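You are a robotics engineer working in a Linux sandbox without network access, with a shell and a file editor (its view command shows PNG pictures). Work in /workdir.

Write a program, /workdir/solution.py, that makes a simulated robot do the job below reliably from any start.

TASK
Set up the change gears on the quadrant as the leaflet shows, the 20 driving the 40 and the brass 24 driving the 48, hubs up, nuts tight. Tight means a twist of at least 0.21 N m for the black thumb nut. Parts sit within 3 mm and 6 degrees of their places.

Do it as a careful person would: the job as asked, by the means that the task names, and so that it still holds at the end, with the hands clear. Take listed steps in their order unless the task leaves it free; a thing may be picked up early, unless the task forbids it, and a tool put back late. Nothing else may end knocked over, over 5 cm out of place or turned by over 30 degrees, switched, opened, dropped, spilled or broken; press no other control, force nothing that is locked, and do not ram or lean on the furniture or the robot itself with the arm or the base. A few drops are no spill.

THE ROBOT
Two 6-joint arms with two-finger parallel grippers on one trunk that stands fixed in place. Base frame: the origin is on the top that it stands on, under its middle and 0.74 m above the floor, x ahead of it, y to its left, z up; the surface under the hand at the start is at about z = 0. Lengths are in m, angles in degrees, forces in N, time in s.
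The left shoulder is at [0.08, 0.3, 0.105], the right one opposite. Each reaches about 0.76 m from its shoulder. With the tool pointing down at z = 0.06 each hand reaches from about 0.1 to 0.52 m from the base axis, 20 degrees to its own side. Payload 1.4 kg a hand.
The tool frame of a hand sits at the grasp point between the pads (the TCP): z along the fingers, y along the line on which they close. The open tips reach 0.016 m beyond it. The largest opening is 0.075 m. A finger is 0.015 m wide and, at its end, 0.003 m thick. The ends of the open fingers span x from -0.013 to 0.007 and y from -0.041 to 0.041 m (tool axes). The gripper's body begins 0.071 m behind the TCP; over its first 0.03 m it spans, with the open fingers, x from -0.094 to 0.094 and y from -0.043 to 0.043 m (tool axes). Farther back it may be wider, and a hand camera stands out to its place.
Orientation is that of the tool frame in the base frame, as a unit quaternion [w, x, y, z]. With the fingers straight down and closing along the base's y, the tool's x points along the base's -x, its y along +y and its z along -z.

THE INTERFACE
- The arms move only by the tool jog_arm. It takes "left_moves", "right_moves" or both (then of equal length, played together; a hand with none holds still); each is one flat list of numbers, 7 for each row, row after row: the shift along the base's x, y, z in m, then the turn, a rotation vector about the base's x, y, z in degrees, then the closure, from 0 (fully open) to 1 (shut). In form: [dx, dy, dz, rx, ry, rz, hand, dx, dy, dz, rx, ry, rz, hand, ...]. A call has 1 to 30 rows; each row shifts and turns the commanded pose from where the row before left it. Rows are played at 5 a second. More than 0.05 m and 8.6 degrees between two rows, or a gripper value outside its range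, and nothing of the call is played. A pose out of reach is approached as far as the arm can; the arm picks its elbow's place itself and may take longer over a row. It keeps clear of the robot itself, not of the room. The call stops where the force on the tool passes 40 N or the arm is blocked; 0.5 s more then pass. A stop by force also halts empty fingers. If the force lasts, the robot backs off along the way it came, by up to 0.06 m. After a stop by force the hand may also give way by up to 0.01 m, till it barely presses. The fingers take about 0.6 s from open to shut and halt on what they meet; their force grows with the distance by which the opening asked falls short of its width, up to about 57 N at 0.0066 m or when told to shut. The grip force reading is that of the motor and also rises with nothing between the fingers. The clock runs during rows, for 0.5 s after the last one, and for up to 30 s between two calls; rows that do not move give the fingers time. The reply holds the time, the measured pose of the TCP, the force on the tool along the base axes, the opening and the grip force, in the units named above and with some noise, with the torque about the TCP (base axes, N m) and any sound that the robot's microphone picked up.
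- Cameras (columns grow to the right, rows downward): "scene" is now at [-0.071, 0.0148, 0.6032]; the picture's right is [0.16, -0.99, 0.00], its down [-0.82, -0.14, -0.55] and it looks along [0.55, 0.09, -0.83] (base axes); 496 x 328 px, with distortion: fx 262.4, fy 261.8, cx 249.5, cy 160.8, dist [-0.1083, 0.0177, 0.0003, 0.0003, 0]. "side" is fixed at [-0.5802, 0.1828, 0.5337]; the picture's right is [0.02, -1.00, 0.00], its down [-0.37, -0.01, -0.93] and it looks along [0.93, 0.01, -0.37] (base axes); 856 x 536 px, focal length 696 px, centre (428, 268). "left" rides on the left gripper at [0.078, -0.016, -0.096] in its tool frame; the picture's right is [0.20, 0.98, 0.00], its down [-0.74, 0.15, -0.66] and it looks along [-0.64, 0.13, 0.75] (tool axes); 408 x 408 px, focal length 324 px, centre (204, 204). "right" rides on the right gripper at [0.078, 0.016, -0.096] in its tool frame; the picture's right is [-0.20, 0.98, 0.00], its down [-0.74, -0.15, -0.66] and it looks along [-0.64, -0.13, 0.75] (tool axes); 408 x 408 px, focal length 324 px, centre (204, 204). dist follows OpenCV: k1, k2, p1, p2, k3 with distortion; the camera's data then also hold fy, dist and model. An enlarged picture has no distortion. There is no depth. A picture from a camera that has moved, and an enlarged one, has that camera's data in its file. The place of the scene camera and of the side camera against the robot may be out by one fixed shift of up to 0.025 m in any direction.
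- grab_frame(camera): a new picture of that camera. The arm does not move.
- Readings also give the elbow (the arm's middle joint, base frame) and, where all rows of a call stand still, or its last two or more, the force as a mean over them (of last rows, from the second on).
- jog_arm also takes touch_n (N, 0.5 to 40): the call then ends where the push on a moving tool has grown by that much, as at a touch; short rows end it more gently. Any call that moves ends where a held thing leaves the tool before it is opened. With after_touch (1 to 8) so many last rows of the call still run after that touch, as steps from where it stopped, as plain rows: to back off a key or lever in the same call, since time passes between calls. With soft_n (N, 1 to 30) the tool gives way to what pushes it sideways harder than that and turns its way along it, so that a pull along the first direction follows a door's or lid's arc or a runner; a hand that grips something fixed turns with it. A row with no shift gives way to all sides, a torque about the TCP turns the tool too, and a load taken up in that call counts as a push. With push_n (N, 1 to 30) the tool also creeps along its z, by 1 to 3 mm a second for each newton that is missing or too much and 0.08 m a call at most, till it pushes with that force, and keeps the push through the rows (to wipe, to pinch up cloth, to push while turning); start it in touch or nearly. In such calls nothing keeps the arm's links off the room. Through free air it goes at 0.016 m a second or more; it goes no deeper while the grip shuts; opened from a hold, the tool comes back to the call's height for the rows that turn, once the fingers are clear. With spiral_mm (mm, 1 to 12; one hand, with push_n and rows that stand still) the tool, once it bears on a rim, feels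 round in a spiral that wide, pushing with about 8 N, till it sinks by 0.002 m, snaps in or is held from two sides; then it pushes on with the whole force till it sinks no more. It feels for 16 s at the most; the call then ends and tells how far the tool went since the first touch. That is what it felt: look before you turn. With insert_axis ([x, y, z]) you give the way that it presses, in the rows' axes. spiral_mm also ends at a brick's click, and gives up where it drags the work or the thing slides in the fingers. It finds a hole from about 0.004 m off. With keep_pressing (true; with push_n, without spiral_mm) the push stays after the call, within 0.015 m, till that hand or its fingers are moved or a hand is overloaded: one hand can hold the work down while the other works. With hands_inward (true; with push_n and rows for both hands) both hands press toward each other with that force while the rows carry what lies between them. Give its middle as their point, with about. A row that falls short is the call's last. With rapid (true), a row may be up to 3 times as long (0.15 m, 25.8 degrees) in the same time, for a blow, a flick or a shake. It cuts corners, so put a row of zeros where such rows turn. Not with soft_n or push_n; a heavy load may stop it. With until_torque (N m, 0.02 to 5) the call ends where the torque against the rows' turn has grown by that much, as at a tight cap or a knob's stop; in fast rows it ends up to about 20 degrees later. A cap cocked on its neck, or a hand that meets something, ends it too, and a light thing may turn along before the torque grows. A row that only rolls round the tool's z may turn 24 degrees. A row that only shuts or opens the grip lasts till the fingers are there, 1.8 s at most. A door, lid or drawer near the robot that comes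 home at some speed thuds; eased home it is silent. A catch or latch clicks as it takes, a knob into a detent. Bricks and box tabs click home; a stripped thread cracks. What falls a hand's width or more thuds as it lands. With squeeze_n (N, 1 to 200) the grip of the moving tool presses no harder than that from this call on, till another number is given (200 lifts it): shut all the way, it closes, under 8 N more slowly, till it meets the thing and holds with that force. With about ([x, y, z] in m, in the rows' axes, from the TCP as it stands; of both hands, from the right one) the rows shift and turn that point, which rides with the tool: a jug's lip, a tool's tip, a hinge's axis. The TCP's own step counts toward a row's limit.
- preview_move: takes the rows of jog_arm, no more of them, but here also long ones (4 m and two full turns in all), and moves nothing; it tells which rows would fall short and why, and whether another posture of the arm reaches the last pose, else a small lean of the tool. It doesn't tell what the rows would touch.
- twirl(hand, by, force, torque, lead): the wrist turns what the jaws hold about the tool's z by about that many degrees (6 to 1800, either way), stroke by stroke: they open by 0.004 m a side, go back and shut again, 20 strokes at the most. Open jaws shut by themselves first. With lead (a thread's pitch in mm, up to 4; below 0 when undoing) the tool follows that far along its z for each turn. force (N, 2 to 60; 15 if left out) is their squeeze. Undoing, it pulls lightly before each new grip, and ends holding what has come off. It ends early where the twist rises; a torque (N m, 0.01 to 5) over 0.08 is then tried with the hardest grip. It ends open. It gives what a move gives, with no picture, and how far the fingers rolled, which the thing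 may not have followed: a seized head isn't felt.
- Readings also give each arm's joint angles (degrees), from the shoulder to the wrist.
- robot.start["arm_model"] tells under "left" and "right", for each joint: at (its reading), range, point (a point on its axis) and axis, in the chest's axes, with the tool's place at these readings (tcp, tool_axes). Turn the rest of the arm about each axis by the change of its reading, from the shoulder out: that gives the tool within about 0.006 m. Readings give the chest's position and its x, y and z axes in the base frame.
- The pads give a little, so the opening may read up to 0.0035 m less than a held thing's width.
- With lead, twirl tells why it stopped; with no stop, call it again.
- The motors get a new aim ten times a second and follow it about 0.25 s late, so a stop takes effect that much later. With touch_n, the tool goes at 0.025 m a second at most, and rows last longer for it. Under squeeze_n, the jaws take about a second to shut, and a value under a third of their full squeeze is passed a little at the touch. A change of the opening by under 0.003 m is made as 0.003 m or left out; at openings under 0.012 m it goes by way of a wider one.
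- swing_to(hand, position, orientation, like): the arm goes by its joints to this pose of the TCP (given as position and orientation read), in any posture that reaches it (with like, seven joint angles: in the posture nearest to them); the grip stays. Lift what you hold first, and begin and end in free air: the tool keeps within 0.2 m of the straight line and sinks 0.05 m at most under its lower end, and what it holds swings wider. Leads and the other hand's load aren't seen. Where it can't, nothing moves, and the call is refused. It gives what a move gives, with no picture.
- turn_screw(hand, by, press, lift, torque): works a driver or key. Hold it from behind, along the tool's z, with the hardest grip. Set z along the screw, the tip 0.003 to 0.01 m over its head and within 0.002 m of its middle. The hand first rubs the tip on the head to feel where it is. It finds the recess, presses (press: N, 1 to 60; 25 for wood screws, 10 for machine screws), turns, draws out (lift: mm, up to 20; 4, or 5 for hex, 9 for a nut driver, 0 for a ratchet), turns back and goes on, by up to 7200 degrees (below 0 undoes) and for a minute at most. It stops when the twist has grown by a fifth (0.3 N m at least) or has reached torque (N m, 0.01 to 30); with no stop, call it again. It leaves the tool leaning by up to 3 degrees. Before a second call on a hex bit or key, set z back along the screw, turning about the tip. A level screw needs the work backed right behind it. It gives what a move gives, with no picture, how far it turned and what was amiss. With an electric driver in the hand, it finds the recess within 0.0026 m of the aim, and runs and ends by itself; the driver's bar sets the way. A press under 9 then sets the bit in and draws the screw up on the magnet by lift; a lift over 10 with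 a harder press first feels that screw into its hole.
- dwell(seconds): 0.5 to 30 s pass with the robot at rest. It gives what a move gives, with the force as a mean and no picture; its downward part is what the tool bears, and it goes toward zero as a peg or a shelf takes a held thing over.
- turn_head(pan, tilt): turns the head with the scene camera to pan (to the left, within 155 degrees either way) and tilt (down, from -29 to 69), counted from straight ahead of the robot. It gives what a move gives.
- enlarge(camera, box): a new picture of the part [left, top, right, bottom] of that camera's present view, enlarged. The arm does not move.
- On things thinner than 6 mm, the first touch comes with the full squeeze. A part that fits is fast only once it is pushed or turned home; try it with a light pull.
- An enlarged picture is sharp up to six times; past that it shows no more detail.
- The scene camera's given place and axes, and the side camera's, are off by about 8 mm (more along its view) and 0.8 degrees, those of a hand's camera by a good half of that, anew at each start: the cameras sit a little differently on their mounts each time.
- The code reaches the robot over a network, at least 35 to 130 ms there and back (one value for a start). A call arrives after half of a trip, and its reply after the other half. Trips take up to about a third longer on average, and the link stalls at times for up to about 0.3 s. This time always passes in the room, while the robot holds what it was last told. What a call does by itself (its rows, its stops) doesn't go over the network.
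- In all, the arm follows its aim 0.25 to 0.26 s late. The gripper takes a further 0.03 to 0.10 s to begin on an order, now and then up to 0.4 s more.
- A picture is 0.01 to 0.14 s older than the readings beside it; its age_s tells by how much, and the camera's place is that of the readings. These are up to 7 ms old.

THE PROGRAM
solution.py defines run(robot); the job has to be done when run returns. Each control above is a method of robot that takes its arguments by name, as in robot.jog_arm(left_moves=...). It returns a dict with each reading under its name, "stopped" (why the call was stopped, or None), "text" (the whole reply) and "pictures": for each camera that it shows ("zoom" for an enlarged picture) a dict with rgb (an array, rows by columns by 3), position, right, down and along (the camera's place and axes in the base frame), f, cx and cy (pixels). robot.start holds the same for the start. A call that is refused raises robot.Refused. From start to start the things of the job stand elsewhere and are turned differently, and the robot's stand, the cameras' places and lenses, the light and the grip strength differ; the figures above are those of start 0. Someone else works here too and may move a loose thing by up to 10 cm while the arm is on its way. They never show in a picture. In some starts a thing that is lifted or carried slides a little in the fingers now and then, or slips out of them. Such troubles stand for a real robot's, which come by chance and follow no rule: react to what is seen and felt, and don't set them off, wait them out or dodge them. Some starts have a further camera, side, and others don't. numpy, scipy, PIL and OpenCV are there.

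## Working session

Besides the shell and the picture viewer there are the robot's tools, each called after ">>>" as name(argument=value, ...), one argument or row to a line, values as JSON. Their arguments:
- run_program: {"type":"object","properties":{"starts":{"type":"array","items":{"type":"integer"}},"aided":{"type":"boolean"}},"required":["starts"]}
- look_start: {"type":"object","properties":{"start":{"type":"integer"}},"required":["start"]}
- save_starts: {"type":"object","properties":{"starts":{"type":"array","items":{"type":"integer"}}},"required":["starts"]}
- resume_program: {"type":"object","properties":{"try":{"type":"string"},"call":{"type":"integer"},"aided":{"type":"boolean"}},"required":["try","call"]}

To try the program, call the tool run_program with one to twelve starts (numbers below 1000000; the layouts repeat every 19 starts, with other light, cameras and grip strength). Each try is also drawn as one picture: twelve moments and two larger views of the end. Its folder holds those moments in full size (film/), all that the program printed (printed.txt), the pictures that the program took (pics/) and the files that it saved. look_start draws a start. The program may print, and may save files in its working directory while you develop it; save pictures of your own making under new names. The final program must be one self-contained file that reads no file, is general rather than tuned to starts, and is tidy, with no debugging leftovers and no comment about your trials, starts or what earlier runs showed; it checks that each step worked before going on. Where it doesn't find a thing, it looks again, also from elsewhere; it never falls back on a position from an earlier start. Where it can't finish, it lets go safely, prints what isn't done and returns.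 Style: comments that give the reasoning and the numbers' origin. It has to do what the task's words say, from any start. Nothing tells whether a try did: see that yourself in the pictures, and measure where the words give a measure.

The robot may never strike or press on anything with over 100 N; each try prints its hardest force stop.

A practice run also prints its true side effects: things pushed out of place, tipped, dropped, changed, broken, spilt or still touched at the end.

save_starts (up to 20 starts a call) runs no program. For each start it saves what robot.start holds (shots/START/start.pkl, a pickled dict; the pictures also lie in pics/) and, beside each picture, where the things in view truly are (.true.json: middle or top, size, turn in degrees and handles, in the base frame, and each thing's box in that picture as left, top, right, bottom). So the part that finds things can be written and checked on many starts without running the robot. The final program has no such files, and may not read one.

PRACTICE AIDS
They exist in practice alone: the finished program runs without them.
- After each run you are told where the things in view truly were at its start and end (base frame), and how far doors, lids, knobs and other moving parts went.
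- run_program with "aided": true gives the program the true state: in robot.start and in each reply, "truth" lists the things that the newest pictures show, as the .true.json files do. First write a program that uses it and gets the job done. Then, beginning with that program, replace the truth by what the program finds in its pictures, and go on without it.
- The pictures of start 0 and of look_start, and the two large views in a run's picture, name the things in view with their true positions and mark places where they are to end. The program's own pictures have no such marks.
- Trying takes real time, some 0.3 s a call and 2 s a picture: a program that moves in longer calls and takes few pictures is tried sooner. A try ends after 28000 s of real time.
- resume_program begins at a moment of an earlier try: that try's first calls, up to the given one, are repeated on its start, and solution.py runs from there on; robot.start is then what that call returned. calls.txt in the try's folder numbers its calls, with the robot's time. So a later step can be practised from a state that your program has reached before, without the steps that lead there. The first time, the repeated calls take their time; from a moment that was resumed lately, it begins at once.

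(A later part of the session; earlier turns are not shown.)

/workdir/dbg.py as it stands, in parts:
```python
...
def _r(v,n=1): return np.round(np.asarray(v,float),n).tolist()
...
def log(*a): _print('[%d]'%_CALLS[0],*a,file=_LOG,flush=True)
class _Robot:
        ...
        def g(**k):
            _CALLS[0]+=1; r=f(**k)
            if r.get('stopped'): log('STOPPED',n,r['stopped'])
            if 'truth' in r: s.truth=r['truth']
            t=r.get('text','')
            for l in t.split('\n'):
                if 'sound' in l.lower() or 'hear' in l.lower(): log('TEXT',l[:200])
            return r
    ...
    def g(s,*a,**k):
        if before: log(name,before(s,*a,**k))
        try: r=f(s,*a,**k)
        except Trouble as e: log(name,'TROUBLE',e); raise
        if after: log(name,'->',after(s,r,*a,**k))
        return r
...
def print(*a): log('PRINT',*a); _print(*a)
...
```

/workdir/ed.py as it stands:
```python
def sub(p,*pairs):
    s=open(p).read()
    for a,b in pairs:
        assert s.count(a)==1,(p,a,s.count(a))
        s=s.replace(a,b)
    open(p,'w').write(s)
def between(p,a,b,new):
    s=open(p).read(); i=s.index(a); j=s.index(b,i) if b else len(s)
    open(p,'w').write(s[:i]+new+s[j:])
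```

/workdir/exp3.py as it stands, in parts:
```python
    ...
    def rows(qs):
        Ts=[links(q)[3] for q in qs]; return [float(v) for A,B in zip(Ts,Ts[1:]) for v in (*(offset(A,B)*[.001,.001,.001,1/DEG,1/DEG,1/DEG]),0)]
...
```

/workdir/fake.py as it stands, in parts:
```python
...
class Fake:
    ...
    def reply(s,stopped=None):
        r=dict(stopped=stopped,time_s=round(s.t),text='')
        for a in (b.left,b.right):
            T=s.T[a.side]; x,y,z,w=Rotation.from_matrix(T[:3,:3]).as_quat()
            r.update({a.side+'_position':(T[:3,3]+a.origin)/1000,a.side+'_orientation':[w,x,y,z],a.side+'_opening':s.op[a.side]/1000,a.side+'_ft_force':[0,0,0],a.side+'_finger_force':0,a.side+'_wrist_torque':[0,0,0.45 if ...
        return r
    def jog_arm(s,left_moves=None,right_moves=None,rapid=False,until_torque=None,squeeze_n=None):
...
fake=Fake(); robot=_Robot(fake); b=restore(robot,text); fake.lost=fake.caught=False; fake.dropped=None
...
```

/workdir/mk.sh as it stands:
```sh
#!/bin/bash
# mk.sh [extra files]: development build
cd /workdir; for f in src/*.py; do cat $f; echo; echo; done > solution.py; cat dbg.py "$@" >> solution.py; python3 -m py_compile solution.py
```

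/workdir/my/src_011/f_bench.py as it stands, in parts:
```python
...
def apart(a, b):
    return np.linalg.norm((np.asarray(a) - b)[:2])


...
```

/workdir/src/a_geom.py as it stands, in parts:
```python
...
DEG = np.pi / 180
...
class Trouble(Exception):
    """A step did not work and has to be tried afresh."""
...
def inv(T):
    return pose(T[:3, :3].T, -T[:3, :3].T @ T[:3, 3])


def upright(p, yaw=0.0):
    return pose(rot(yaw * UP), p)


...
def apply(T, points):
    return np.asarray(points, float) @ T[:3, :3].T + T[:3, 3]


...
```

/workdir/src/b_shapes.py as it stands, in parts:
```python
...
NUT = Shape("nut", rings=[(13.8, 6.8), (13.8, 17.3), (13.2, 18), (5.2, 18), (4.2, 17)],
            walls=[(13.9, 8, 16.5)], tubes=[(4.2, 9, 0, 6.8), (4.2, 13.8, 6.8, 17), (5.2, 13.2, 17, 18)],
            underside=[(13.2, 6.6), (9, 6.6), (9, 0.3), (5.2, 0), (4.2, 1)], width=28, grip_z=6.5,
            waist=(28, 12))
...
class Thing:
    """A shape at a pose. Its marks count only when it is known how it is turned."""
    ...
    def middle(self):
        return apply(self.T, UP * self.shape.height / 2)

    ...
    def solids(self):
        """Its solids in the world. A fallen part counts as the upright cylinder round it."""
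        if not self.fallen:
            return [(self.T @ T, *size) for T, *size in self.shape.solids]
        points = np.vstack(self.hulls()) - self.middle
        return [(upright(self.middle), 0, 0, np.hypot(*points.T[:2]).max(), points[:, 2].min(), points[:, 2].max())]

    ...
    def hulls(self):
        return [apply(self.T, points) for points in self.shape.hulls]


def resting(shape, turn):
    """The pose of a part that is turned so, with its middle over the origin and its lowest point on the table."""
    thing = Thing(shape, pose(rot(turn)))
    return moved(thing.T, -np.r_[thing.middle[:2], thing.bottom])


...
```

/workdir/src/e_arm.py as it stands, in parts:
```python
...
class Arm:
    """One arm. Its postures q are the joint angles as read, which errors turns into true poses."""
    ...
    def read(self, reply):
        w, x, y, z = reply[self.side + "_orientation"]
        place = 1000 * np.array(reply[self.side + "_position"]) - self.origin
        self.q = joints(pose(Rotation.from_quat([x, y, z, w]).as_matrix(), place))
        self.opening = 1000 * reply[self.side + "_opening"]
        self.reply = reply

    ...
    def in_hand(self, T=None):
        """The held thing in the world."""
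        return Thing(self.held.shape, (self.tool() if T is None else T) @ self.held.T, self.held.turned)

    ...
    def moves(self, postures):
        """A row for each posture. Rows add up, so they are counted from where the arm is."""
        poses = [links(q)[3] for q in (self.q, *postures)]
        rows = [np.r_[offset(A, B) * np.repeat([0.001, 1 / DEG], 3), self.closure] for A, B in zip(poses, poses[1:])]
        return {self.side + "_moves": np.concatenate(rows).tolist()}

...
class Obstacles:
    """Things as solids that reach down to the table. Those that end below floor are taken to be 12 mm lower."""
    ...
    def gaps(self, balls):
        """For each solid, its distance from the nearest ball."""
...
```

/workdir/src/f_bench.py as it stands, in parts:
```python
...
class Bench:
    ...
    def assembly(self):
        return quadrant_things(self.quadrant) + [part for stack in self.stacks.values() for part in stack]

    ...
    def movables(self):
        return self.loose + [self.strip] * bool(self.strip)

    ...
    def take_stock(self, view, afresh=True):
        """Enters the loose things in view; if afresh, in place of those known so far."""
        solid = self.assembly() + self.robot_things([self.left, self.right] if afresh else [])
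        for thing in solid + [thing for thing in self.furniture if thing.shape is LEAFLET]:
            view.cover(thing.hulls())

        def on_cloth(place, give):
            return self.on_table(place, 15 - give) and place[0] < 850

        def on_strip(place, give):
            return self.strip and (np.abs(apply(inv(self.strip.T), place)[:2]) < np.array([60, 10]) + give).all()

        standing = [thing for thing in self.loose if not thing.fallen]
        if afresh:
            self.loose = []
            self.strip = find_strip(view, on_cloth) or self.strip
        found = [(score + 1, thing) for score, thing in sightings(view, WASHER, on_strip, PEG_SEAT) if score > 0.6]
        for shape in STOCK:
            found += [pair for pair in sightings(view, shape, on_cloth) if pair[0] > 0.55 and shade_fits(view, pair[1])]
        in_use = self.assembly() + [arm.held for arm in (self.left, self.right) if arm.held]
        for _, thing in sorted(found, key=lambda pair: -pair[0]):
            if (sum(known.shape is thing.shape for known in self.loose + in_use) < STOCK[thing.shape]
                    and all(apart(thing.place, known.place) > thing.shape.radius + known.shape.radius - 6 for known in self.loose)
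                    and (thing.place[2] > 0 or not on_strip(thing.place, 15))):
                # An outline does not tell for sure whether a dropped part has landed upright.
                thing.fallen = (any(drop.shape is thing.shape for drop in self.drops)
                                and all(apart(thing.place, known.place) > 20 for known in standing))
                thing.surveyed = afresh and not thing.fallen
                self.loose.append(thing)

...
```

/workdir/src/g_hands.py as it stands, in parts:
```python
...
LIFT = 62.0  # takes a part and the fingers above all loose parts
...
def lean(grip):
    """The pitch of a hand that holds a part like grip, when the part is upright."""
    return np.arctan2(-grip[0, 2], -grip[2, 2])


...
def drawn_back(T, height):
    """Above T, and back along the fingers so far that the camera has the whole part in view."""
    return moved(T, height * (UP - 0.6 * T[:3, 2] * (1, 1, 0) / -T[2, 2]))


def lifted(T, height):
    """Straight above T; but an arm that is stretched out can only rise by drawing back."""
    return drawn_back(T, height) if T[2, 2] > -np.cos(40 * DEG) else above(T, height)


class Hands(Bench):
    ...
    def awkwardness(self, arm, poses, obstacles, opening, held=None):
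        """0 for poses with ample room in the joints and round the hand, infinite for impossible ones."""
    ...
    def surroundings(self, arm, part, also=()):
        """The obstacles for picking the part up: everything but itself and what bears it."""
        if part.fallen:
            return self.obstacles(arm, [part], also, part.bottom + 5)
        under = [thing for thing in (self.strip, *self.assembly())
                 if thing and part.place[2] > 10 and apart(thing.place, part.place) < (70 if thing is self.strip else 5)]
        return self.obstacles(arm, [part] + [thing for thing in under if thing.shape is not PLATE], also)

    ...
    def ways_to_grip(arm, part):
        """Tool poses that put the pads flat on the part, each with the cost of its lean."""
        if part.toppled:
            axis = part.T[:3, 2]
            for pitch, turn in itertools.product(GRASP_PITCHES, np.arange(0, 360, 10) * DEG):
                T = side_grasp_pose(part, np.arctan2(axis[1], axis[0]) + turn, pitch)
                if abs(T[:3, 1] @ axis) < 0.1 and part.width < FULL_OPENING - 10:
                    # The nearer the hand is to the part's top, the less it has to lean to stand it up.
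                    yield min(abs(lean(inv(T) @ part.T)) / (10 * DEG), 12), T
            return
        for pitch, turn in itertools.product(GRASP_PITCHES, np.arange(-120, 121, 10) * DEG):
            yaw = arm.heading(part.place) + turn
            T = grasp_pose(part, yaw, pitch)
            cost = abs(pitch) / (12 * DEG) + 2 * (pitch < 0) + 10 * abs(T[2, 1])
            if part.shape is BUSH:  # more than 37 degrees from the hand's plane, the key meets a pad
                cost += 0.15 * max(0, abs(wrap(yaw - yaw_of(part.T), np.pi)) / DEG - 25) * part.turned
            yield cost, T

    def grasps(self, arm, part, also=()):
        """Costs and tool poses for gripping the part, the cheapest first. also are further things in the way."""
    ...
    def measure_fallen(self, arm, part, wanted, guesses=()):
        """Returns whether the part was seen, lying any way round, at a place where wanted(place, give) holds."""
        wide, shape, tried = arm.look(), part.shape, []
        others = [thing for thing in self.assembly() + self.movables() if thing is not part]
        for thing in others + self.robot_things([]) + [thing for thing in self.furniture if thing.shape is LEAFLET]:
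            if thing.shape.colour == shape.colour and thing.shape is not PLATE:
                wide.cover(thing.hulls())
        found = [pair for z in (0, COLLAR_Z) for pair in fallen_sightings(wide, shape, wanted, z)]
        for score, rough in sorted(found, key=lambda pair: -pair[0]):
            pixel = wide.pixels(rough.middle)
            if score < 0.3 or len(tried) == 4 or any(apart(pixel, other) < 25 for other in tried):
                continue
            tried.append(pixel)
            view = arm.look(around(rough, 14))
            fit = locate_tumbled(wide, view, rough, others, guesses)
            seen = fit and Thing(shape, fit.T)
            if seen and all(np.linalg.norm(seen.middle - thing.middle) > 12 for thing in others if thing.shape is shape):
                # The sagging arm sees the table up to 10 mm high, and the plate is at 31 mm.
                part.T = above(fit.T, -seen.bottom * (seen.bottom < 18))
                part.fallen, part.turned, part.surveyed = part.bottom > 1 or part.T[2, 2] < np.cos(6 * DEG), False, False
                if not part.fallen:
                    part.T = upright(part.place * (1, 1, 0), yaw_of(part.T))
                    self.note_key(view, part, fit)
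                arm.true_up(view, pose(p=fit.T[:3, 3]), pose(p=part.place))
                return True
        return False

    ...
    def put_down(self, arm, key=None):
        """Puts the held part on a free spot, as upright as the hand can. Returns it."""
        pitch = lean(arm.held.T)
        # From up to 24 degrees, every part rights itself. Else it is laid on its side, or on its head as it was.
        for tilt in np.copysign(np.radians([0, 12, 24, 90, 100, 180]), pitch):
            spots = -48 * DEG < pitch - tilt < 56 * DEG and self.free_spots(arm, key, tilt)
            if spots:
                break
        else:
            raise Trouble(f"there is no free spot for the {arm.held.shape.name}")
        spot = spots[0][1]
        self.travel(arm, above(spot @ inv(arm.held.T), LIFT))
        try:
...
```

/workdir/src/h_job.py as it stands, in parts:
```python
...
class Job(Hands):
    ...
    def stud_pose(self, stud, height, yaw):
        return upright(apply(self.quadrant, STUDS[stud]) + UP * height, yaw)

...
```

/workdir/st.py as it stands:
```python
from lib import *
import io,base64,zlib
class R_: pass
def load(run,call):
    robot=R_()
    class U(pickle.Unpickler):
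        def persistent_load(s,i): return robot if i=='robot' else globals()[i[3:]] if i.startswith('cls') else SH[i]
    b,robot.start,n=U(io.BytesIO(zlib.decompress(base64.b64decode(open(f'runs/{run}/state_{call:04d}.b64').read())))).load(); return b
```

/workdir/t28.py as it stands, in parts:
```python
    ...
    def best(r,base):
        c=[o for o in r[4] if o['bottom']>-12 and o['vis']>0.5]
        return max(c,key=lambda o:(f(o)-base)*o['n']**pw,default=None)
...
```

```bash
cd /workdir && python3 - <<'E'
from ed import *
sub('src/g_hands.py',("                    yield min(abs(lean(inv(T) @ part.T)) / (10 * DEG), 12), T","                    yield (abs(lean(inv(T) @ part.T)) - np.arccos(np.clip(axis[2], -1, 1)) + 50 * DEG) / (5 * DEG), T"))
E
./mk.sh; cat > fk.sh <<'E'
#!/bin/bash
# fk.sh slip seed < list : offline logic checks, two at a time
xargs -P2 -L1 sh -c 'python3 /workdir/fake.py $0 $1 '"$1 $2"' 2>&1 | grep -v "held thing left" | uniq | tail -4'
E
chmod +x fk.sh; sed -n '2p;3p;13,18p' my/firsts.txt | ./fk.sh 0.008 1
```

```text
Trouble: neither hand can get at the bush
FAILED 10 attempts at one step failed
020_start136 done 1 t 433 calls 222 relays 3 right 0 drags 0 limits 0 drops 2 troubles 11
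020_start137 done 15 t 2468 calls 996 relays 9 right 1 drags 0 limits 0 drops 3 troubles 3
022_start152 done 15 t 2021 calls 845 relays 5 right 0 drags 0 limits 0 drops 1 troubles 1
022_start153 done 15 t 2326 calls 941 relays 6 right 1 drags 0 limits 0 drops 2 troubles 2
Trouble: the nut cannot be turned the right way
FAILED 10 attempts at one step failed
022_start154 done 14 t 2443 calls 1044 relays 14 right 1 drags 1 limits 0 drops 3 troubles 12
022_start156 done 15 t 2467 calls 996 relays 9 right 1 drags 0 limits 0 drops 3 troubles 3
022_start158 done 15 t 2385 calls 970 relays 8 right 0 drags 0 limits 0 drops 3 troubles 3
022_start162 done 15 t 2476 calls 990 relays 8 right 1 drags 0 limits 0 drops 3 troubles 3
```

```bash
cd /tmp/fake; f(){ grep -E "LANDED|put_down|plan|PRINT" $1/log.txt | sed 's/np.float64(\([^)]*\))/\1/g; s/\.0\([],]\)/\1/g; s/, /,/g; s/^[^ ]* //' | uniq | tac | grep -B400 -m1 LANDED | tac | cut -c1-130 | head -$2; }; f 020_start136_41_0.008_1 8; f 022_start154_41_0.008_1 12
```

```text
LANDED bush [504,241,11] 95
PRINT Trouble: the left arm the held thing left the tool
plan -> None
PRINT Trouble: neither hand can get at the bush
plan -> None
PRINT Trouble: neither hand can get at the bush
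plan -> None
PRINT Trouble: neither hand can get at the bush
LANDED nut [283,98,9] 180
PRINT Trouble: the left arm the held thing left the tool
plan -> ('nut',[282.9,98.3,18],-127,False,'left','direct',False,'q',[-52,17,112,53,-36,-96],'pitch',35,'lean',-145)
put_down -> ([310.7,1.2,18],140,'tilt',180,True)
plan -> ('nut',[310.7,1.2,18],140,False,'left','direct',False,'q',[-49,14,119,11,-2,-2],'pitch',35,'lean',-145)
put_down -> ([310.7,1.2,18],134,'tilt',180,True)
plan -> ('nut',[310.7,1.2,18],134,False,'left','direct',False,'q',[-48,14,119,11,2,4],'pitch',35,'lean',-145)
put_down -> ([310.7,1.2,18],136,'tilt',180,True)
plan -> ('nut',[310.7,1.2,18],136,False,'left','direct',False,'q',[-48,14,119,11,1,2],'pitch',35,'lean',-145)
put_down -> ([310.7,1.2,18],134,'tilt',180,True)
plan -> ('nut',[310.7,1.2,18],134,False,'left','direct',False,'q',[-49,14,119,11,-2,-1],'pitch',35,'lean',-145)
put_down -> ([310.7,1.2,18],124,'tilt',180,True)
```

```bash
cd /workdir && cat > t30.py <<'E'
from st import *
def ld(r,c):
    b=load(r,c); b.drops=[]; b.left.width=28
    for t in b.movables()+b.furniture+b.assembly(): t.fallen=False
    return b
if __name__=='__main__':
    b=ld('022_start154',41); arm=b.left
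    p=Thing(NUT,upright((310,1,0))@resting(NUT,(0,np.pi,0))); p.fallen=True; b.loose=[p]
    ob=b.surroundings(arm,p); best={}
    for c,T in b.ways_to_grip(arm,p):
        l=round(lean(inv(T)@p.T)/DEG); a=[b.awkwardness(arm,[P],ob,42) for P in (T,lifted(T,25),lifted(T,LIFT),drawn_back(T,LIFT))]
        if l not in best or max(a)<max(best[l][1]): best[l]=(round(c,1),np.round(a,1).tolist(),T[2,3].round(1))
    for l in best: print(l,best[l])
E
python3 t30.py
```

```text
-172 (np.float64(8.4), [0.0, 0.0, 0.0, 0.0], np.float64(15.2))
-164 (np.float64(6.8), [0.0, 0.0, 0.0, 0.0], np.float64(15.6))
-155 (np.float64(5.0), [0.0, 0.0, 0.0, 0.0], np.float64(15.8))
-145 (np.float64(3.0), [0.0, 0.0, 0.0, 0.0], np.float64(15.6))
-136 (np.float64(1.2), [2.2, 0.0, 0.0, 0.0], np.float64(15.0))
-130 (np.float64(0.0), [inf, inf, 0.7, 0.7], np.float64(14.5))
164 (np.float64(6.8), [1.0, 1.0, 1.0, 0.9], np.float64(15.7))
155 (np.float64(5.0), [1.1, 1.1, 1.1, 1.0], np.float64(15.9))
145 (np.float64(3.0), [3.1, 0.9, 0.9, 2.2], np.float64(15.8))
```

```bash
cd /workdir && python3 - <<'E'
from ed import *
sub('src/g_hands.py',("+ 50 * DEG) / (5 * DEG), T","+ 50 * DEG) / (4 * DEG), T"),("[0, 12, 24, 90, 100, 180]","[0, 12, 24, 90, 100, 110, 180]"))
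E
cat > t31.py <<'E'
from t30 import *
from multiprocessing import Pool
import random,sys
def collides(p,things):
    P=np.vstack(p.hulls())[::3]
    for t in things:
        for T,x,y,r,lo,hi in t.solids():
            Q=apply(inv(T),P); side=np.abs(Q[:,:2])-(x,y)
            if ((np.linalg.norm(np.maximum(side,0),axis=1)<=r)&(Q[:,2]>lo)&(Q[:,2]<hi)).any(): return True
def one(a):
    run,k,shape,tilt,seed=a; shape=SH[shape]; random.seed(seed)
    call=int(sorted(glob.glob(f'runs/{run}/state_*'))[k][-8:-4]); b=ld(run,call); out=[]
    while len(out)<6:
        s=b.stud_pose(random.choice('ABC'),0,0)[:3,3]*(1,1,0)
        p=Thing(shape,upright(s+np.r_[random.gauss(0,50),random.gauss(0,50),0],random.uniform(-3.2,3.2))@resting(shape,(0,tilt*DEG,0))); p.fallen=tilt>0
        if collides(p,b.assembly()+b.movables()+b.furniture): continue
        under=-Obstacles(b.assembly()).gaps(np.array([[*p.middle[:2],0,0]])).min()
        if under>-3: continue
        b.loose.append(p); g=b.grasps(b.left,p) or b.grasps(b.right,p); b.loose.pop()
        out.append((round(-under),round(g[0][0]) if g else None))
    return out
if __name__=='__main__':
    runs=['022_start%d'%r for r in (152,156,165,166,168,169)]
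    for k,shape,tilt in [(1,'bush',95),(1,'bush',0),(6,'spacer',90),(6,'spacer',0),(10,'washer',0),(13,'nut',0),(13,'nut',90)]:
        o=sorted(sum(Pool(2).map(one,[(r,k,shape,tilt,i) for i,r in enumerate(runs)]),[]),key=lambda x:x[0])
        print(shape,tilt,'none',sum(g is None for _,g in o),'/',len(o),[d for d,g in o if g is None],'median dist',o[18][0])
E
python3 t31.py
```

```text
bush 95 none 11 / 36 [11, 11, 17, 20, 23, 24, 31, 33, 44, 79, 117] median dist 42
bush 0 none 1 / 36 [8] median dist 33
spacer 90 none 4 / 36 [17, 20, 35, 79] median dist 38
spacer 0 none 2 / 36 [4, 43] median dist 39
washer 0 none 3 / 36 [4, 8, 11] median dist 34
nut 0 none 4 / 36 [4, 8, 11, 20] median dist 33
nut 90 none 10 / 36 [4, 11, 14, 15, 17, 20, 20, 24, 27, 59] median dist 38
```

```bash
cd /workdir && cat > exp10.py <<'E'
# injected slips
_rng=np.random.default_rng(); _due=[None]; _slipped={}
_take=Job.take
def take(s,arm,part,T,stock):
    n=_slipped.get(s.done,0); p=0 if n>1 else (0.15 if part.shape.teeth>30 else 0.55)/(1+3*n)
    _due[0]=[_rng.uniform(3,26),None,s] if _rng.random()<p else None
    _take(s,arm,part,T,stock)
Job.take=take
_play=Arm.play
def play(s,postures,**k):
    d=_due[0]
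    if d and s.held and not k and s.closure==1:
        now=s.reply['time_s']
        if d[1] is None: d[1]=0
        n=int((d[0]-d[1])/0.2); d[1]+=0.2*len(postures)+0.6
        if n<len(postures):
            _due[0]=None; _slipped[d[2].done]=_slipped.get(d[2].done,0)+1
            postures=list(postures); postures+=[postures[-1]]*3; n=max(n,0)
            m=s.moves(postures[:n+3]); rows=np.reshape(m[s.side+'_moves'],(-1,7))[:30]; rows[n:,6]=1-(s.width+7)/75
            s.read(s.robot.jog_arm(**{s.side+'_moves':rows.ravel().tolist()}))
            s.closure=float(rows[-1,6]); _play(s,[s.q]*3)
            log('INJECT',s.held.shape.name,_r(s.in_hand().place,0),'quadrant',_r(apply(inv(d[2].quadrant),s.in_hand().place),0))
            raise Trouble('injected slip')
    _play(s,postures,**k)
Arm.play=play
E
./mk.sh exp10.py
```

```text
(no output)
```

>>> run_program(
  starts=[172,189,178,179,180,181,183,184],
  aided=true,
)

```text
start 172: the program ran to its end; ended at 185 s after 92 calls; force stops 0; side effects: none; picture: runs/024_start172/film.png
truly, at the start (base frame, m): keyed bush middle [0.464, 0.361, 0.022], turned 36.0 degrees; gear washer middle [0.176, -0.021, 0.023], turned -155.0 degrees; keyed bush middle [0.592, 0.196, 0.022], turned -151.0 degrees; gear washer middle [0.132, -0.041, 0.023], turned -155.0 degrees; keyed bush middle [0.344, 0.297, 0.022], turned 163.0 degrees; gear washer middle [0.089, -0.062, 0.023], turned -155.0 degrees; twenty tooth gear middle [0.467, 0.547, 0.01], turned -133.0 degrees; forty tooth gear middle [0.497, 0.239, 0.01], turned -114.0 degrees; twenty-four tooth gear middle [0.432, 0.049, 0.01], turned 173.0 degrees; forty-eight tooth gear middle [0.281, -0.114, 0.01], turned -136.0 degrees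; red gear spacer middle [0.365, -0.012, 0.01], turned 121.0 degrees; red gear spacer middle [0.074, 0.07, 0.01], turned -148.0 degrees; black thumb nut middle [0.021, -0.146, 0.009], turned 103.0 degrees; black thumb nut middle [0.16, -0.223, 0.009], turned -152.0 degrees; black thumb nut middle [0.417, 0.18, 0.009], turned -168.0 degrees; thirty-two tooth gear middle [0.651, 0.24, 0.01], turned -132.0 degrees
truly, at the end (base frame, m): keyed bush middle [0.464, 0.361, 0.022], turned 36.0 degrees; gear washer middle [0.176, -0.021, 0.023], turned -155.0 degrees; keyed bush middle [0.592, 0.196, 0.022], turned -151.0 degrees; gear washer middle [0.132, -0.041, 0.023], turned -155.0 degrees; keyed bush middle [0.427, 0.311, 0.011], turned -109.0 degrees; gear washer middle [0.089, -0.062, 0.023], turned -155.0 degrees; twenty tooth gear middle [0.467, 0.547, 0.01], turned -133.0 degrees; forty tooth gear middle [0.497, 0.239, 0.01], turned -114.0 degrees; twenty-four tooth gear middle [0.432, 0.049, 0.01], turned 173.0 degrees; forty-eight tooth gear middle [0.281, -0.114, 0.01], turned -136.0 degrees; red gear spacer middle [0.365, -0.012, 0.01], turned 121.0 degrees; red gear spacer middle [0.074, 0.07, 0.01], turned -148.0 degrees; black thumb nut middle [0.021, -0.146, 0.009], turned 103.0 degrees; black thumb nut middle [0.16, -0.223, 0.009], turned -152.0 degrees; black thumb nut middle [0.417, 0.18, 0.009], turned -168.0 degrees; gear leaflet middle [0.541, -0.097, 0.133], turned -133.0 degrees
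Trouble: injected slip
.name[:3]+'*'*t.fallen,*_r(t.place[:2],0)) for t in s.loose]
                                                           ~~~^~~~~~~~~
TypeError: can't multiply sequence by non-int of type 'numpy.bool'

start 189: the program ran to its end; ended at 2468 s after 1265 calls; force stops 0; side effects: gt nut0 on the floor; picture: runs/024_start189/film.png
truly, at the start (base frame, m): keyed bush middle [0.407, 0.308, 0.022], turned -105.0 degrees; gear washer middle [0.183, 0.078, 0.023], turned -126.0 degrees; keyed bush middle [0.454, 0.256, 0.022], turned -64.0 degrees; gear washer middle [0.155, 0.039, 0.023], turned -126.0 degrees; keyed bush middle [0.485, 0.601, 0.022], turned -48.0 degrees; gear washer middle [0.127, 0.0, 0.023], turned -126.0 degrees; twenty tooth gear middle [0.422, 0.498, 0.01], turned -44.0 degrees; forty tooth gear middle [0.534, 0.42, 0.01], turned 66.0 degrees; twenty-four tooth gear middle [0.27, 0.345, 0.01], turned 144.0 degrees; forty-eight tooth gear middle [0.339, 0.019, 0.01], turned 52.0 degrees; red gear spacer middle [0.134, 0.141, 0.01], turned -37.0 degrees; red gear spacer middle [0.25, -0.077, 0.01], turned -24.0 degrees; black thumb nut middle [0.467, 0.199, 0.009], turned -30.0 degrees; black thumb nut middle [0.118, 0.225, 0.009], turned 167.0 degrees; black thumb nut middle [0.253, -0.291, 0.009], turned -174.0 degrees; thirty-two tooth gear middle [0.651, 0.311, 0.01], turned -132.0 degrees
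truly, at the end (base frame, m): keyed bush middle [0.332, 0.198, 0.056], turned 155.0 degrees; gear washer middle [0.385, 0.228, 0.081], turned -48.0 degrees; keyed bush middle [0.384, 0.228, 0.056], turned -179.0 degrees; gear washer middle [0.332, 0.197, 0.081], turned -6.0 degrees; keyed bush middle [0.293, 0.137, 0.056], turned -173.0 degrees; gear washer middle [0.293, 0.137, 0.081], turned -81.0 degrees; twenty tooth gear middle [0.384, 0.228, 0.048], turned -179.0 degrees; forty tooth gear middle [0.332, 0.198, 0.048], turned 157.0 degrees; twenty-four tooth gear middle [0.333, 0.198, 0.068], turned 155.0 degrees; forty-eight tooth gear middle [0.292, 0.137, 0.068], turned -176.0 degrees; red gear spacer middle [0.292, 0.137, 0.048], turned -172.0 degrees; red gear spacer middle [0.384, 0.228, 0.068], turned -178.0 degrees; black thumb nut middle [0.999, 0.65, -0.731], turned 45.0 degrees; black thumb nut middle [0.118, 0.225, 0.009], turned 167.0 degrees; black thumb nut middle [0.253, -0.291, 0.009], turned -174.0 degrees; gear leaflet middle [0.515, -0.062, 0.133], turned -137.0 degrees
Trouble: injected slip
Trouble: injected slip
Trouble: injected slip
Trouble: injected slip
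Trouble: the left arm stopped in row 5 (left hand): the held thing left the tool; the commanded pose is now the measured one
Trouble: the left arm stopped in row 16 (left hand): the held thing left the tool; the commanded pose is now the measured one
Trouble: injected slip
Trouble: injected slip
Trouble: the 24-tooth gear sticks on stud B
Trouble: injected slip
Trouble: the fingers missed the nut on stud A
Trouble: the fingers missed the nut on stud A
Trouble: the fingers missed the nut on stud A
Trouble: the fingers missed the nut on stud A
Trouble: the fingers missed the nut on stud A
Trouble: the fingers missed the nut on stud A
Trouble: the fingers missed the nut on stud A
Trouble: the fingers missed the nut on stud A
Trouble: the fingers missed the nut on stud A
Stopped: 10 attempts at one step failed
Not done: nut on stud A, nut on stud B, nut on stud C

start 178: the program ran to its end; ended at 483 s after 263 calls; force stops 0; side effects: none; picture: runs/024_start178/film.png
truly, at the start (base frame, m): keyed bush middle [0.552, 0.3, 0.022], turned 102.0 degrees; gear washer middle [0.22, 0.095, 0.023], turned -116.0 degrees; keyed bush middle [0.377, 0.324, 0.022], turned -86.0 degrees; gear washer middle [0.199, 0.051, 0.023], turned -116.0 degrees; keyed bush middle [0.456, 0.36, 0.022], turned 82.0 degrees; gear washer middle [0.178, 0.008, 0.023], turned -116.0 degrees; twenty tooth gear middle [0.49, 0.108, 0.01], turned -84.0 degrees; forty tooth gear middle [0.583, 0.409, 0.01], turned -37.0 degrees; twenty-four tooth gear middle [0.359, 0.49, 0.01], turned 125.0 degrees; forty-eight tooth gear middle [0.376, -0.026, 0.01], turned -119.0 degrees; red gear spacer middle [0.295, 0.031, 0.01], turned 46.0 degrees; red gear spacer middle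 [0.154, -0.1, 0.01], turned -146.0 degrees; black thumb nut middle [0.291, 0.251, 0.009], turned 17.0 degrees; black thumb nut middle [0.197, -0.261, 0.009], turned -94.0 degrees; black thumb nut middle [0.283, -0.18, 0.009], turned -77.0 degrees; peg strip middle [0.199, 0.051, 0.012], turned -116.0 degrees
truly, at the end (base frame, m): keyed bush middle [0.47, 0.253, 0.011], turned 106.0 degrees; gear washer middle [0.22, 0.095, 0.023], turned -116.0 degrees; keyed bush middle [0.455, 0.228, 0.056], turned -179.0 degrees; gear washer middle [0.199, 0.051, 0.023], turned -116.0 degrees; keyed bush middle [0.403, 0.198, 0.056], turned 159.0 degrees; gear washer middle [0.178, 0.008, 0.023], turned -116.0 degrees; twenty tooth gear middle [0.49, 0.108, 0.01], turned -84.0 degrees; forty tooth gear middle [0.583, 0.409, 0.01], turned -37.0 degrees; twenty-four tooth gear middle [0.359, 0.49, 0.01], turned 125.0 degrees; forty-eight tooth gear middle [0.376, -0.026, 0.01], turned -119.0 degrees; red gear spacer middle [0.295, 0.031, 0.01], turned 46.0 degrees; red gear spacer middle [0.154, -0.1, 0.01], turned -146.0 degrees; black thumb nut middle [0.291, 0.251, 0.009], turned 17.0 degrees; black thumb nut middle [0.197, -0.261, 0.009], turned -94.0 degrees; black thumb nut middle [0.283, -0.18, 0.009], turned -77.0 degrees; peg strip middle [0.199, 0.051, 0.012], turned -116.0 degrees
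Trouble: injected slip
Trouble: injected slip
Trouble: injected slip
Trouble: injected slip
ant[:3, 3])))
                                        ^^^^^^^^^^^^
TypeError: The numpy boolean negative, the `-` operator, is not supported, use the `~` operator or the logical_not function instead.

start 179: the program ran to its end; ended at 1011 s after 511 calls; force stops 0; side effects: none; picture: runs/024_start179/film.png
truly, at the start (base frame, m): keyed bush middle [0.352, 0.537, 0.022], turned -125.0 degrees; gear washer middle [0.313, -0.059, 0.023], turned -163.0 degrees; keyed bush middle [0.462, 0.319, 0.022], turned -95.0 degrees; gear washer middle [0.268, -0.074, 0.023], turned -163.0 degrees; keyed bush middle [0.652, 0.481, 0.022], turned -92.0 degrees; gear washer middle [0.222, -0.088, 0.023], turned -163.0 degrees; twenty tooth gear middle [0.693, 0.424, 0.01], turned 30.0 degrees; forty tooth gear middle [0.328, 0.419, 0.01], turned 17.0 degrees; twenty-four tooth gear middle [0.554, 0.224, 0.01], turned 59.0 degrees; forty-eight tooth gear middle [0.391, 0.035, 0.01], turned 31.0 degrees; red gear spacer middle [0.127, -0.088, 0.01], turned -163.0 degrees; red gear spacer middle [0.333, -0.145, 0.01], turned 83.0 degrees; black thumb nut middle [0.223, 0.134, 0.009], turned -126.0 degrees; black thumb nut middle [0.165, 0.163, 0.009], turned -171.0 degrees; black thumb nut middle [0.108, -0.154, 0.009], turned -148.0 degrees; peg strip middle [0.268, -0.074, 0.012], turned -163.0 degrees
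truly, at the end (base frame, m): keyed bush middle [0.403, 0.198, 0.056], turned 167.0 degrees; gear washer middle [0.313, -0.059, 0.023], turned -163.0 degrees; keyed bush middle [0.455, 0.228, 0.056], turned 151.0 degrees; gear washer middle [0.268, -0.074, 0.023], turned -163.0 degrees; keyed bush middle [0.364, 0.137, 0.056], turned 163.0 degrees; gear washer middle [0.222, -0.088, 0.023], turned -163.0 degrees; twenty tooth gear middle [0.455, 0.228, 0.048], turned 151.0 degrees; forty tooth gear middle [0.328, 0.419, 0.01], turned 17.0 degrees; twenty-four tooth gear middle [0.554, 0.224, 0.01], turned 59.0 degrees; forty-eight tooth gear middle [0.391, 0.035, 0.01], turned 31.0 degrees; red gear spacer middle [0.127, -0.088, 0.01], turned -163.0 degrees; red gear spacer middle [0.362, 0.138, 0.082], turned 163.0 degrees; black thumb nut middle [0.223, 0.134, 0.009], turned -126.0 degrees; black thumb nut middle [0.165, 0.163, 0.009], turned -171.0 degrees; black thumb nut middle [0.108, -0.154, 0.009], turned -148.0 degrees; peg strip middle [0.268, -0.074, 0.012], turned -163.0 degrees
Trouble: injected slip
Trouble: injected slip
Trouble: the fingers did not get hold of the 20-tooth gear
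Trouble: injected slip
Trouble: the spacer is not on stud C
ant[:3, 3])))
                                        ^^^^^^^^^^^^
TypeError: The numpy boolean negative, the `-` operator, is not supported, use the `~` operator or the logical_not function instead.

start 180: the program ran to its end; ended at 810 s after 410 calls; force stops 0; side effects: none; picture: runs/024_start180/film.png
truly, at the start (base frame, m): keyed bush middle [0.402, 0.192, 0.022], turned 120.0 degrees; gear washer middle [0.13, 0.142, 0.023], turned -150.0 degrees; keyed bush middle [0.569, 0.51, 0.022], turned 8.0 degrees; gear washer middle [0.089, 0.117, 0.023], turned -150.0 degrees; keyed bush middle [0.416, 0.368, 0.022], turned 108.0 degrees; gear washer middle [0.048, 0.093, 0.023], turned -150.0 degrees; twenty tooth gear middle [0.235, 0.198, 0.01], turned -152.0 degrees; forty tooth gear middle [0.5, 0.316, 0.01], turned 95.0 degrees; twenty-four tooth gear middle [0.362, 0.452, 0.01], turned -75.0 degrees; forty-eight tooth gear middle [0.276, 0.02, 0.01], turned -128.0 degrees; red gear spacer middle [0.102, -0.131, 0.01], turned -73.0 degrees; red gear spacer middle [0.128, -0.07, 0.01], turned -119.0 degrees; black thumb nut middle [0.337, 0.363, 0.01], turned 100.0 degrees; black thumb nut middle [0.204, 0.283, 0.009], turned 168.0 degrees; black thumb nut middle [0.185, 0.06, 0.009], turned 160.0 degrees; gear leaflet middle [0.581, 0.07, 0.133], turned -135.0 degrees
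truly, at the end (base frame, m): keyed bush middle [0.385, 0.299, 0.056], turned 153.0 degrees; gear washer middle [0.13, 0.142, 0.023], turned -150.0 degrees; keyed bush middle [0.293, 0.208, 0.056], turned -109.0 degrees; gear washer middle [0.089, 0.117, 0.023], turned -150.0 degrees; keyed bush middle [0.332, 0.269, 0.056], turned 158.0 degrees; gear washer middle [0.048, 0.093, 0.023], turned -150.0 degrees; twenty tooth gear middle [0.385, 0.299, 0.048], turned 154.0 degrees; forty tooth gear middle [0.432, 0.385, 0.01], turned 95.0 degrees; twenty-four tooth gear middle [0.362, 0.452, 0.01], turned -75.0 degrees; forty-eight tooth gear middle [0.276, 0.02, 0.01], turned -128.0 degrees; red gear spacer middle [0.102, -0.131, 0.01], turned -73.0 degrees; red gear spacer middle [0.293, 0.208, 0.048], turned -109.0 degrees; black thumb nut middle [0.337, 0.363, 0.01], turned 100.0 degrees; black thumb nut middle [0.204, 0.283, 0.009], turned 168.0 degrees; black thumb nut middle [0.185, 0.06, 0.009], turned 160.0 degrees; peg strip middle [0.089, 0.117, 0.012], turned -150.0 degrees
Trouble: injected slip
Trouble: injected slip
Trouble: the fingers did not get hold of the 40-tooth gear
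ant[:3, 3])))
                                        ^^^^^^^^^^^^
TypeError: The numpy boolean negative, the `-` operator, is not supported, use the `~` operator or the logical_not function instead.

start 181: the program ran to its end; ended at 211 s after 118 calls; force stops 0; side effects: none; picture: runs/024_start181/film.png
truly, at the start (base frame, m): keyed bush middle [0.54, 0.357, 0.022], turned -145.0 degrees; gear washer middle [0.289, -0.026, 0.023], turned -148.0 degrees; keyed bush middle [0.333, 0.297, 0.022], turned -54.0 degrees; gear washer middle [0.248, -0.051, 0.023], turned -148.0 degrees; keyed bush middle [0.626, 0.245, 0.022], turned 66.0 degrees; gear washer middle [0.208, -0.077, 0.023], turned -148.0 degrees; twenty tooth gear middle [0.275, 0.396, 0.01], turned -99.0 degrees; forty tooth gear middle [0.697, 0.443, 0.01], turned 5.0 degrees; twenty-four tooth gear middle [0.411, 0.437, 0.01], turned -133.0 degrees; forty-eight tooth gear middle [0.456, 0.055, 0.01], turned -56.0 degrees; red gear spacer middle [0.289, -0.216, 0.01], turned -13.0 degrees; red gear spacer middle [0.376, -0.086, 0.01], turned -40.0 degrees; black thumb nut middle [0.228, 0.044, 0.009], turned 96.0 degrees; black thumb nut middle [0.104, -0.152, 0.009], turned 165.0 degrees; black thumb nut middle [0.136, -0.056, 0.009], turned 140.0 degrees; peg strip middle [0.248, -0.051, 0.012], turned -148.0 degrees
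truly, at the end (base frame, m): keyed bush middle [0.54, 0.357, 0.022], turned -145.0 degrees; gear washer middle [0.289, -0.026, 0.023], turned -148.0 degrees; keyed bush middle [0.358, 0.358, 0.011], turned 35.0 degrees; gear washer middle [0.248, -0.051, 0.023], turned -148.0 degrees; keyed bush middle [0.626, 0.245, 0.022], turned 66.0 degrees; gear washer middle [0.208, -0.077, 0.023], turned -148.0 degrees; twenty tooth gear middle [0.275, 0.396, 0.01], turned -99.0 degrees; forty tooth gear middle [0.697, 0.443, 0.01], turned 5.0 degrees; twenty-four tooth gear middle [0.411, 0.437, 0.01], turned -133.0 degrees; forty-eight tooth gear middle [0.456, 0.055, 0.01], turned -56.0 degrees; red gear spacer middle [0.289, -0.216, 0.01], turned -13.0 degrees; red gear spacer middle [0.376, -0.086, 0.01], turned -40.0 degrees; black thumb nut middle [0.228, 0.044, 0.009], turned 96.0 degrees; black thumb nut middle [0.104, -0.152, 0.009], turned 165.0 degrees; black thumb nut middle [0.136, -0.056, 0.009], turned 140.0 degrees; peg strip middle [0.248, -0.051, 0.012], turned -148.0 degrees
Trouble: the bush is not where it was
Trouble: injected slip
ant[:3, 3])))
                                        ^^^^^^^^^^^^
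TypeError: The numpy boolean negative, the `-` operator, is not supported, use the `~` operator or the logical_not function instead.

start 183: the program ran to its end; ended at 4298 s after 2145 calls; force stops 0; side effects: none; picture: runs/024_start183/film.png
truly, at the start (base frame, m): keyed bush middle [0.519, 0.306, 0.022], turned -153.0 degrees; gear washer middle [0.169, 0.114, 0.023], turned -115.0 degrees; keyed bush middle [0.672, 0.221, 0.022], turned 17.0 degrees; gear washer middle [0.149, 0.07, 0.023], turned -115.0 degrees; keyed bush middle [0.395, 0.394, 0.022], turned -108.0 degrees; gear washer middle [0.128, 0.027, 0.023], turned -115.0 degrees; twenty tooth gear middle [0.707, 0.45, 0.01], turned -124.0 degrees; forty tooth gear middle [0.243, 0.393, 0.01], turned -143.0 degrees; twenty-four tooth gear middle [0.569, 0.22, 0.01], turned -71.0 degrees; forty-eight tooth gear middle [0.447, 0.027, 0.01], turned -135.0 degrees; red gear spacer middle [0.243, -0.032, 0.01], turned -136.0 degrees; red gear spacer middle [0.221, -0.099, 0.01], turned 133.0 degrees; black thumb nut middle [0.302, 0.248, 0.009], turned 1.0 degrees; black thumb nut middle [0.151, -0.092, 0.009], turned 112.0 degrees; black thumb nut middle [0.298, -0.062, 0.009], turned 123.0 degrees; thirty-two tooth gear middle [0.721, 0.311, 0.01], turned -132.0 degrees
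truly, at the end (base frame, m): keyed bush middle [0.455, 0.229, 0.056], turned 167.0 degrees; gear washer middle [0.455, 0.228, 0.081], turned -31.0 degrees; keyed bush middle [0.363, 0.137, 0.056], turned 120.0 degrees; gear washer middle [0.403, 0.198, 0.081], turned -1.0 degrees; keyed bush middle [0.403, 0.198, 0.056], turned -171.0 degrees; gear washer middle [0.363, 0.137, 0.081], turned -151.0 degrees; twenty tooth gear middle [0.455, 0.229, 0.048], turned 165.0 degrees; forty tooth gear middle [0.403, 0.198, 0.048], turned -174.0 degrees; twenty-four tooth gear middle [0.403, 0.198, 0.068], turned -170.0 degrees; forty-eight tooth gear middle [0.455, 0.37, 0.01], turned -160.0 degrees; red gear spacer middle [0.363, 0.137, 0.048], turned 119.0 degrees; red gear spacer middle [0.455, 0.229, 0.068], turned 168.0 degrees; black thumb nut middle [0.455, 0.228, 0.093], turned 171.0 degrees; black thumb nut middle [0.364, 0.137, 0.093], turned -128.0 degrees; black thumb nut middle [0.403, 0.198, 0.093], turned -134.0 degrees; gear leaflet middle [0.621, -0.027, 0.133], turned -135.0 degrees
Trouble: injected slip
Trouble: injected slip
Trouble: the left arm stopped in row 30 (left hand): the arm was blocked (hand on something outside); the commanded pose is now the measured one
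Trouble: the 20-tooth gear is not where it was
Trouble: injected slip
Trouble: injected slip
Trouble: injected slip
Trouble: injected slip
Trouble: injected slip
Trouble: injected slip
Trouble: something is in the way on the table
Trouble: something is in the way on the table
Trouble: something is in the way on the table
Trouble: something is in the way on the table
Trouble: something is in the way on the table
Trouble: something is in the way on the table
Trouble: the left arm stopped in row 20 (left hand): the held thing left the tool; the commanded pose is now the measured one
Trouble: stud C was not seen from the hand
Trouble: injected slip
Trouble: the nut is not where it was
Trouble: the nut is not where it was
Trouble: the left arm stopped in row 11 (left hand): the held thing left the tool; the commanded pose is now the measured one
Trouble: the left arm stopped in row 12 (left hand): the held thing left the tool; the commanded pose is now the measured one
Trouble: injected slip
Trouble: stud C was not seen from the hand
Trouble: injected slip
Trouble: stud C was not seen from the hand
Trouble: injected slip
Trouble: stud C was not seen from the hand
Trouble: stud C was not seen from the hand
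Trouble: stud C could not be made out
The change gears are set up and the nuts are tight.

start 184: the program ran to its end; ended at 3454 s after 2082 calls; force stops 0; side effects: none; picture: runs/024_start184/film.png
truly, at the start (base frame, m): keyed bush middle [0.54, 0.21, 0.022], turned 60.0 degrees; gear washer middle [0.205, 0.097, 0.023], turned -131.0 degrees; keyed bush middle [0.281, 0.418, 0.022], turned 167.0 degrees; gear washer middle [0.173, 0.061, 0.023], turned -131.0 degrees; keyed bush middle [0.474, 0.471, 0.022], turned 90.0 degrees; gear washer middle [0.141, 0.025, 0.023], turned -131.0 degrees; twenty tooth gear middle [0.525, 0.118, 0.01], turned 162.0 degrees; forty tooth gear middle [0.692, 0.437, 0.01], turned 107.0 degrees; twenty-four tooth gear middle [0.486, 0.325, 0.01], turned -173.0 degrees; forty-eight tooth gear middle [0.414, 0.027, 0.01], turned -170.0 degrees; red gear spacer middle [0.185, -0.042, 0.01], turned -151.0 degrees; red gear spacer middle [0.273, -0.131, 0.01], turned 104.0 degrees; black thumb nut middle [0.375, -0.172, 0.009], turned -141.0 degrees; black thumb nut middle [0.332, -0.056, 0.009], turned 108.0 degrees; black thumb nut middle [0.243, 0.274, 0.009], turned -100.0 degrees; gear leaflet middle [0.642, -0.004, 0.133], turned -135.0 degrees
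truly, at the end (base frame, m): keyed bush middle [0.456, 0.228, 0.056], turned 157.0 degrees; gear washer middle [0.205, 0.097, 0.023], turned -131.0 degrees; keyed bush middle [0.403, 0.198, 0.056], turned 146.0 degrees; gear washer middle [0.173, 0.061, 0.023], turned -131.0 degrees; keyed bush middle [0.364, 0.138, 0.056], turned 136.0 degrees; gear washer middle [0.141, 0.025, 0.023], turned -131.0 degrees; twenty tooth gear middle [0.456, 0.228, 0.048], turned 156.0 degrees; forty tooth gear middle [0.404, 0.198, 0.048], turned 151.0 degrees; twenty-four tooth gear middle [0.486, 0.325, 0.01], turned -173.0 degrees; forty-eight tooth gear middle [0.414, 0.027, 0.01], turned -170.0 degrees; red gear spacer middle [0.364, 0.138, 0.048], turned 137.0 degrees; black thumb nut middle [0.375, -0.172, 0.009], turned -141.0 degrees; black thumb nut middle [0.332, -0.056, 0.009], turned 108.0 degrees; black thumb nut middle [0.243, 0.274, 0.009], turned -100.0 degrees; gear leaflet middle [0.642, -0.004, 0.133], turned -135.0 degrees; peg strip middle [0.173, 0.061, 0.012], turned -131.0 degrees
Trouble: injected slip
Trouble: injected slip
Trouble: injected slip
Trouble: no spacer was found
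Trouble: no spacer was found
Trouble: no spacer was found
Trouble: no spacer was found
Trouble: no spacer was found
Trouble: no spacer was found
Trouble: no spacer was found
Trouble: no spacer was found
Trouble: no spacer was found
Trouble: no spacer was found
Stopped: 10 attempts at one step failed
Not done: spacer on stud A, 24-tooth gear on stud B, 48-tooth gear on stud C, washer on stud A, washer on stud B, washer on stud C, nut on stud A, nut on stud B, nut on stud C
```

```bash
cd /workdir && python3 - <<'E'
from ed import *
sub('src/g_hands.py',("""                part.fallen, part.turned, part.surveyed = part.bottom > 1 or part.T[2, 2] < np.cos(6 * DEG), False, False
""","""                part.fallen = bool(part.bottom > 1 or part.T[2, 2] < np.cos(6 * DEG))
                part.turned = part.surveyed = False
"""))
sub('src/f_bench.py',("""                thing.fallen = (any(drop.shape is thing.shape for drop in self.drops)
                                and all(apart(thing.place, known.place) > 20 for known in standing))""","""                thing.fallen = (any(drop.shape is thing.shape for drop in self.drops)
                                and all(apart(thing.place, known.place) > 20 for known in standing))"""))
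E
grep -nE "=====|INJECT|PRINT" runs/024_start183/log.txt | cut -c1-110 | sed -n '12,48p'
```

```text
151:[290] ===== 20-tooth gear A t 564.3
162:[301] PRINT Trouble: the 20-tooth gear is not where it was
165:[302] ===== 20-tooth gear A t 594.8
189:[359] INJECT 20-tooth gear [408.0, 361.0, 32.0] quadrant [86.0, 128.0, -3.0]
191:[359] PRINT Trouble: injected slip
197:[382] ===== 20-tooth gear A t 719.6
224:[413] INJECT 20-tooth gear [452.0, 238.0, 101.0] quadrant [61.0, -0.0, 66.0]
226:[413] PRINT Trouble: injected slip
232:[436] ===== 20-tooth gear A t 816.4
238:[442] ===== spacer C t 840.3
268:[500] ===== 40-tooth gear B t 934.5
294:[556] ===== spacer A t 1033.7
313:[586] INJECT spacer [453.0, 238.0, 79.0] quadrant [61.0, -0.0, 44.0]
316:[586] PRINT Trouble: injected slip
322:[610] ===== spacer A t 1115.8
326:[616] ===== 24-tooth gear B t 1140.1
355:[667] ===== 48-tooth gear C t 1233.1
394:[741] ===== washer A t 1382.3
403:[758] INJECT washer [453.0, 237.0, 110.0] quadrant [61.0, -1.0, 75.0]
406:[758] PRINT Trouble: injected slip
412:[782] ===== washer A t 1444.8
447:[856] ===== washer B t 1603.5
459:[878] INJECT washer [400.0, 207.0, 95.0] quadrant [0.0, -0.0, 60.0]
462:[878] PRINT Trouble: injected slip
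468:[902] ===== washer B t 1678.6
472:[908] ===== washer C t 1702.8
484:[933] INJECT washer [362.0, 146.0, 74.0] quadrant [-64.0, -33.0, 39.0]
487:[933] PRINT Trouble: injected slip
494:[948] PRINT Trouble: something is in the way on the table
500:[965] PRINT Trouble: something is in the way on the table
508:[983] PRINT Trouble: something is in the way on the table
515:[1001] PRINT Trouble: something is in the way on the table
522:[1017] PRINT Trouble: something is in the way on the table
529:[1033] PRINT Trouble: something is in the way on the table
534:[1035] PRINT Trouble: the left arm stopped in row 20 (left hand): the held thing left the tool; the comman
549:[1068] ===== washer C t 2012.3
569:[1088] PRINT Trouble: stud C was not seen from the hand
```

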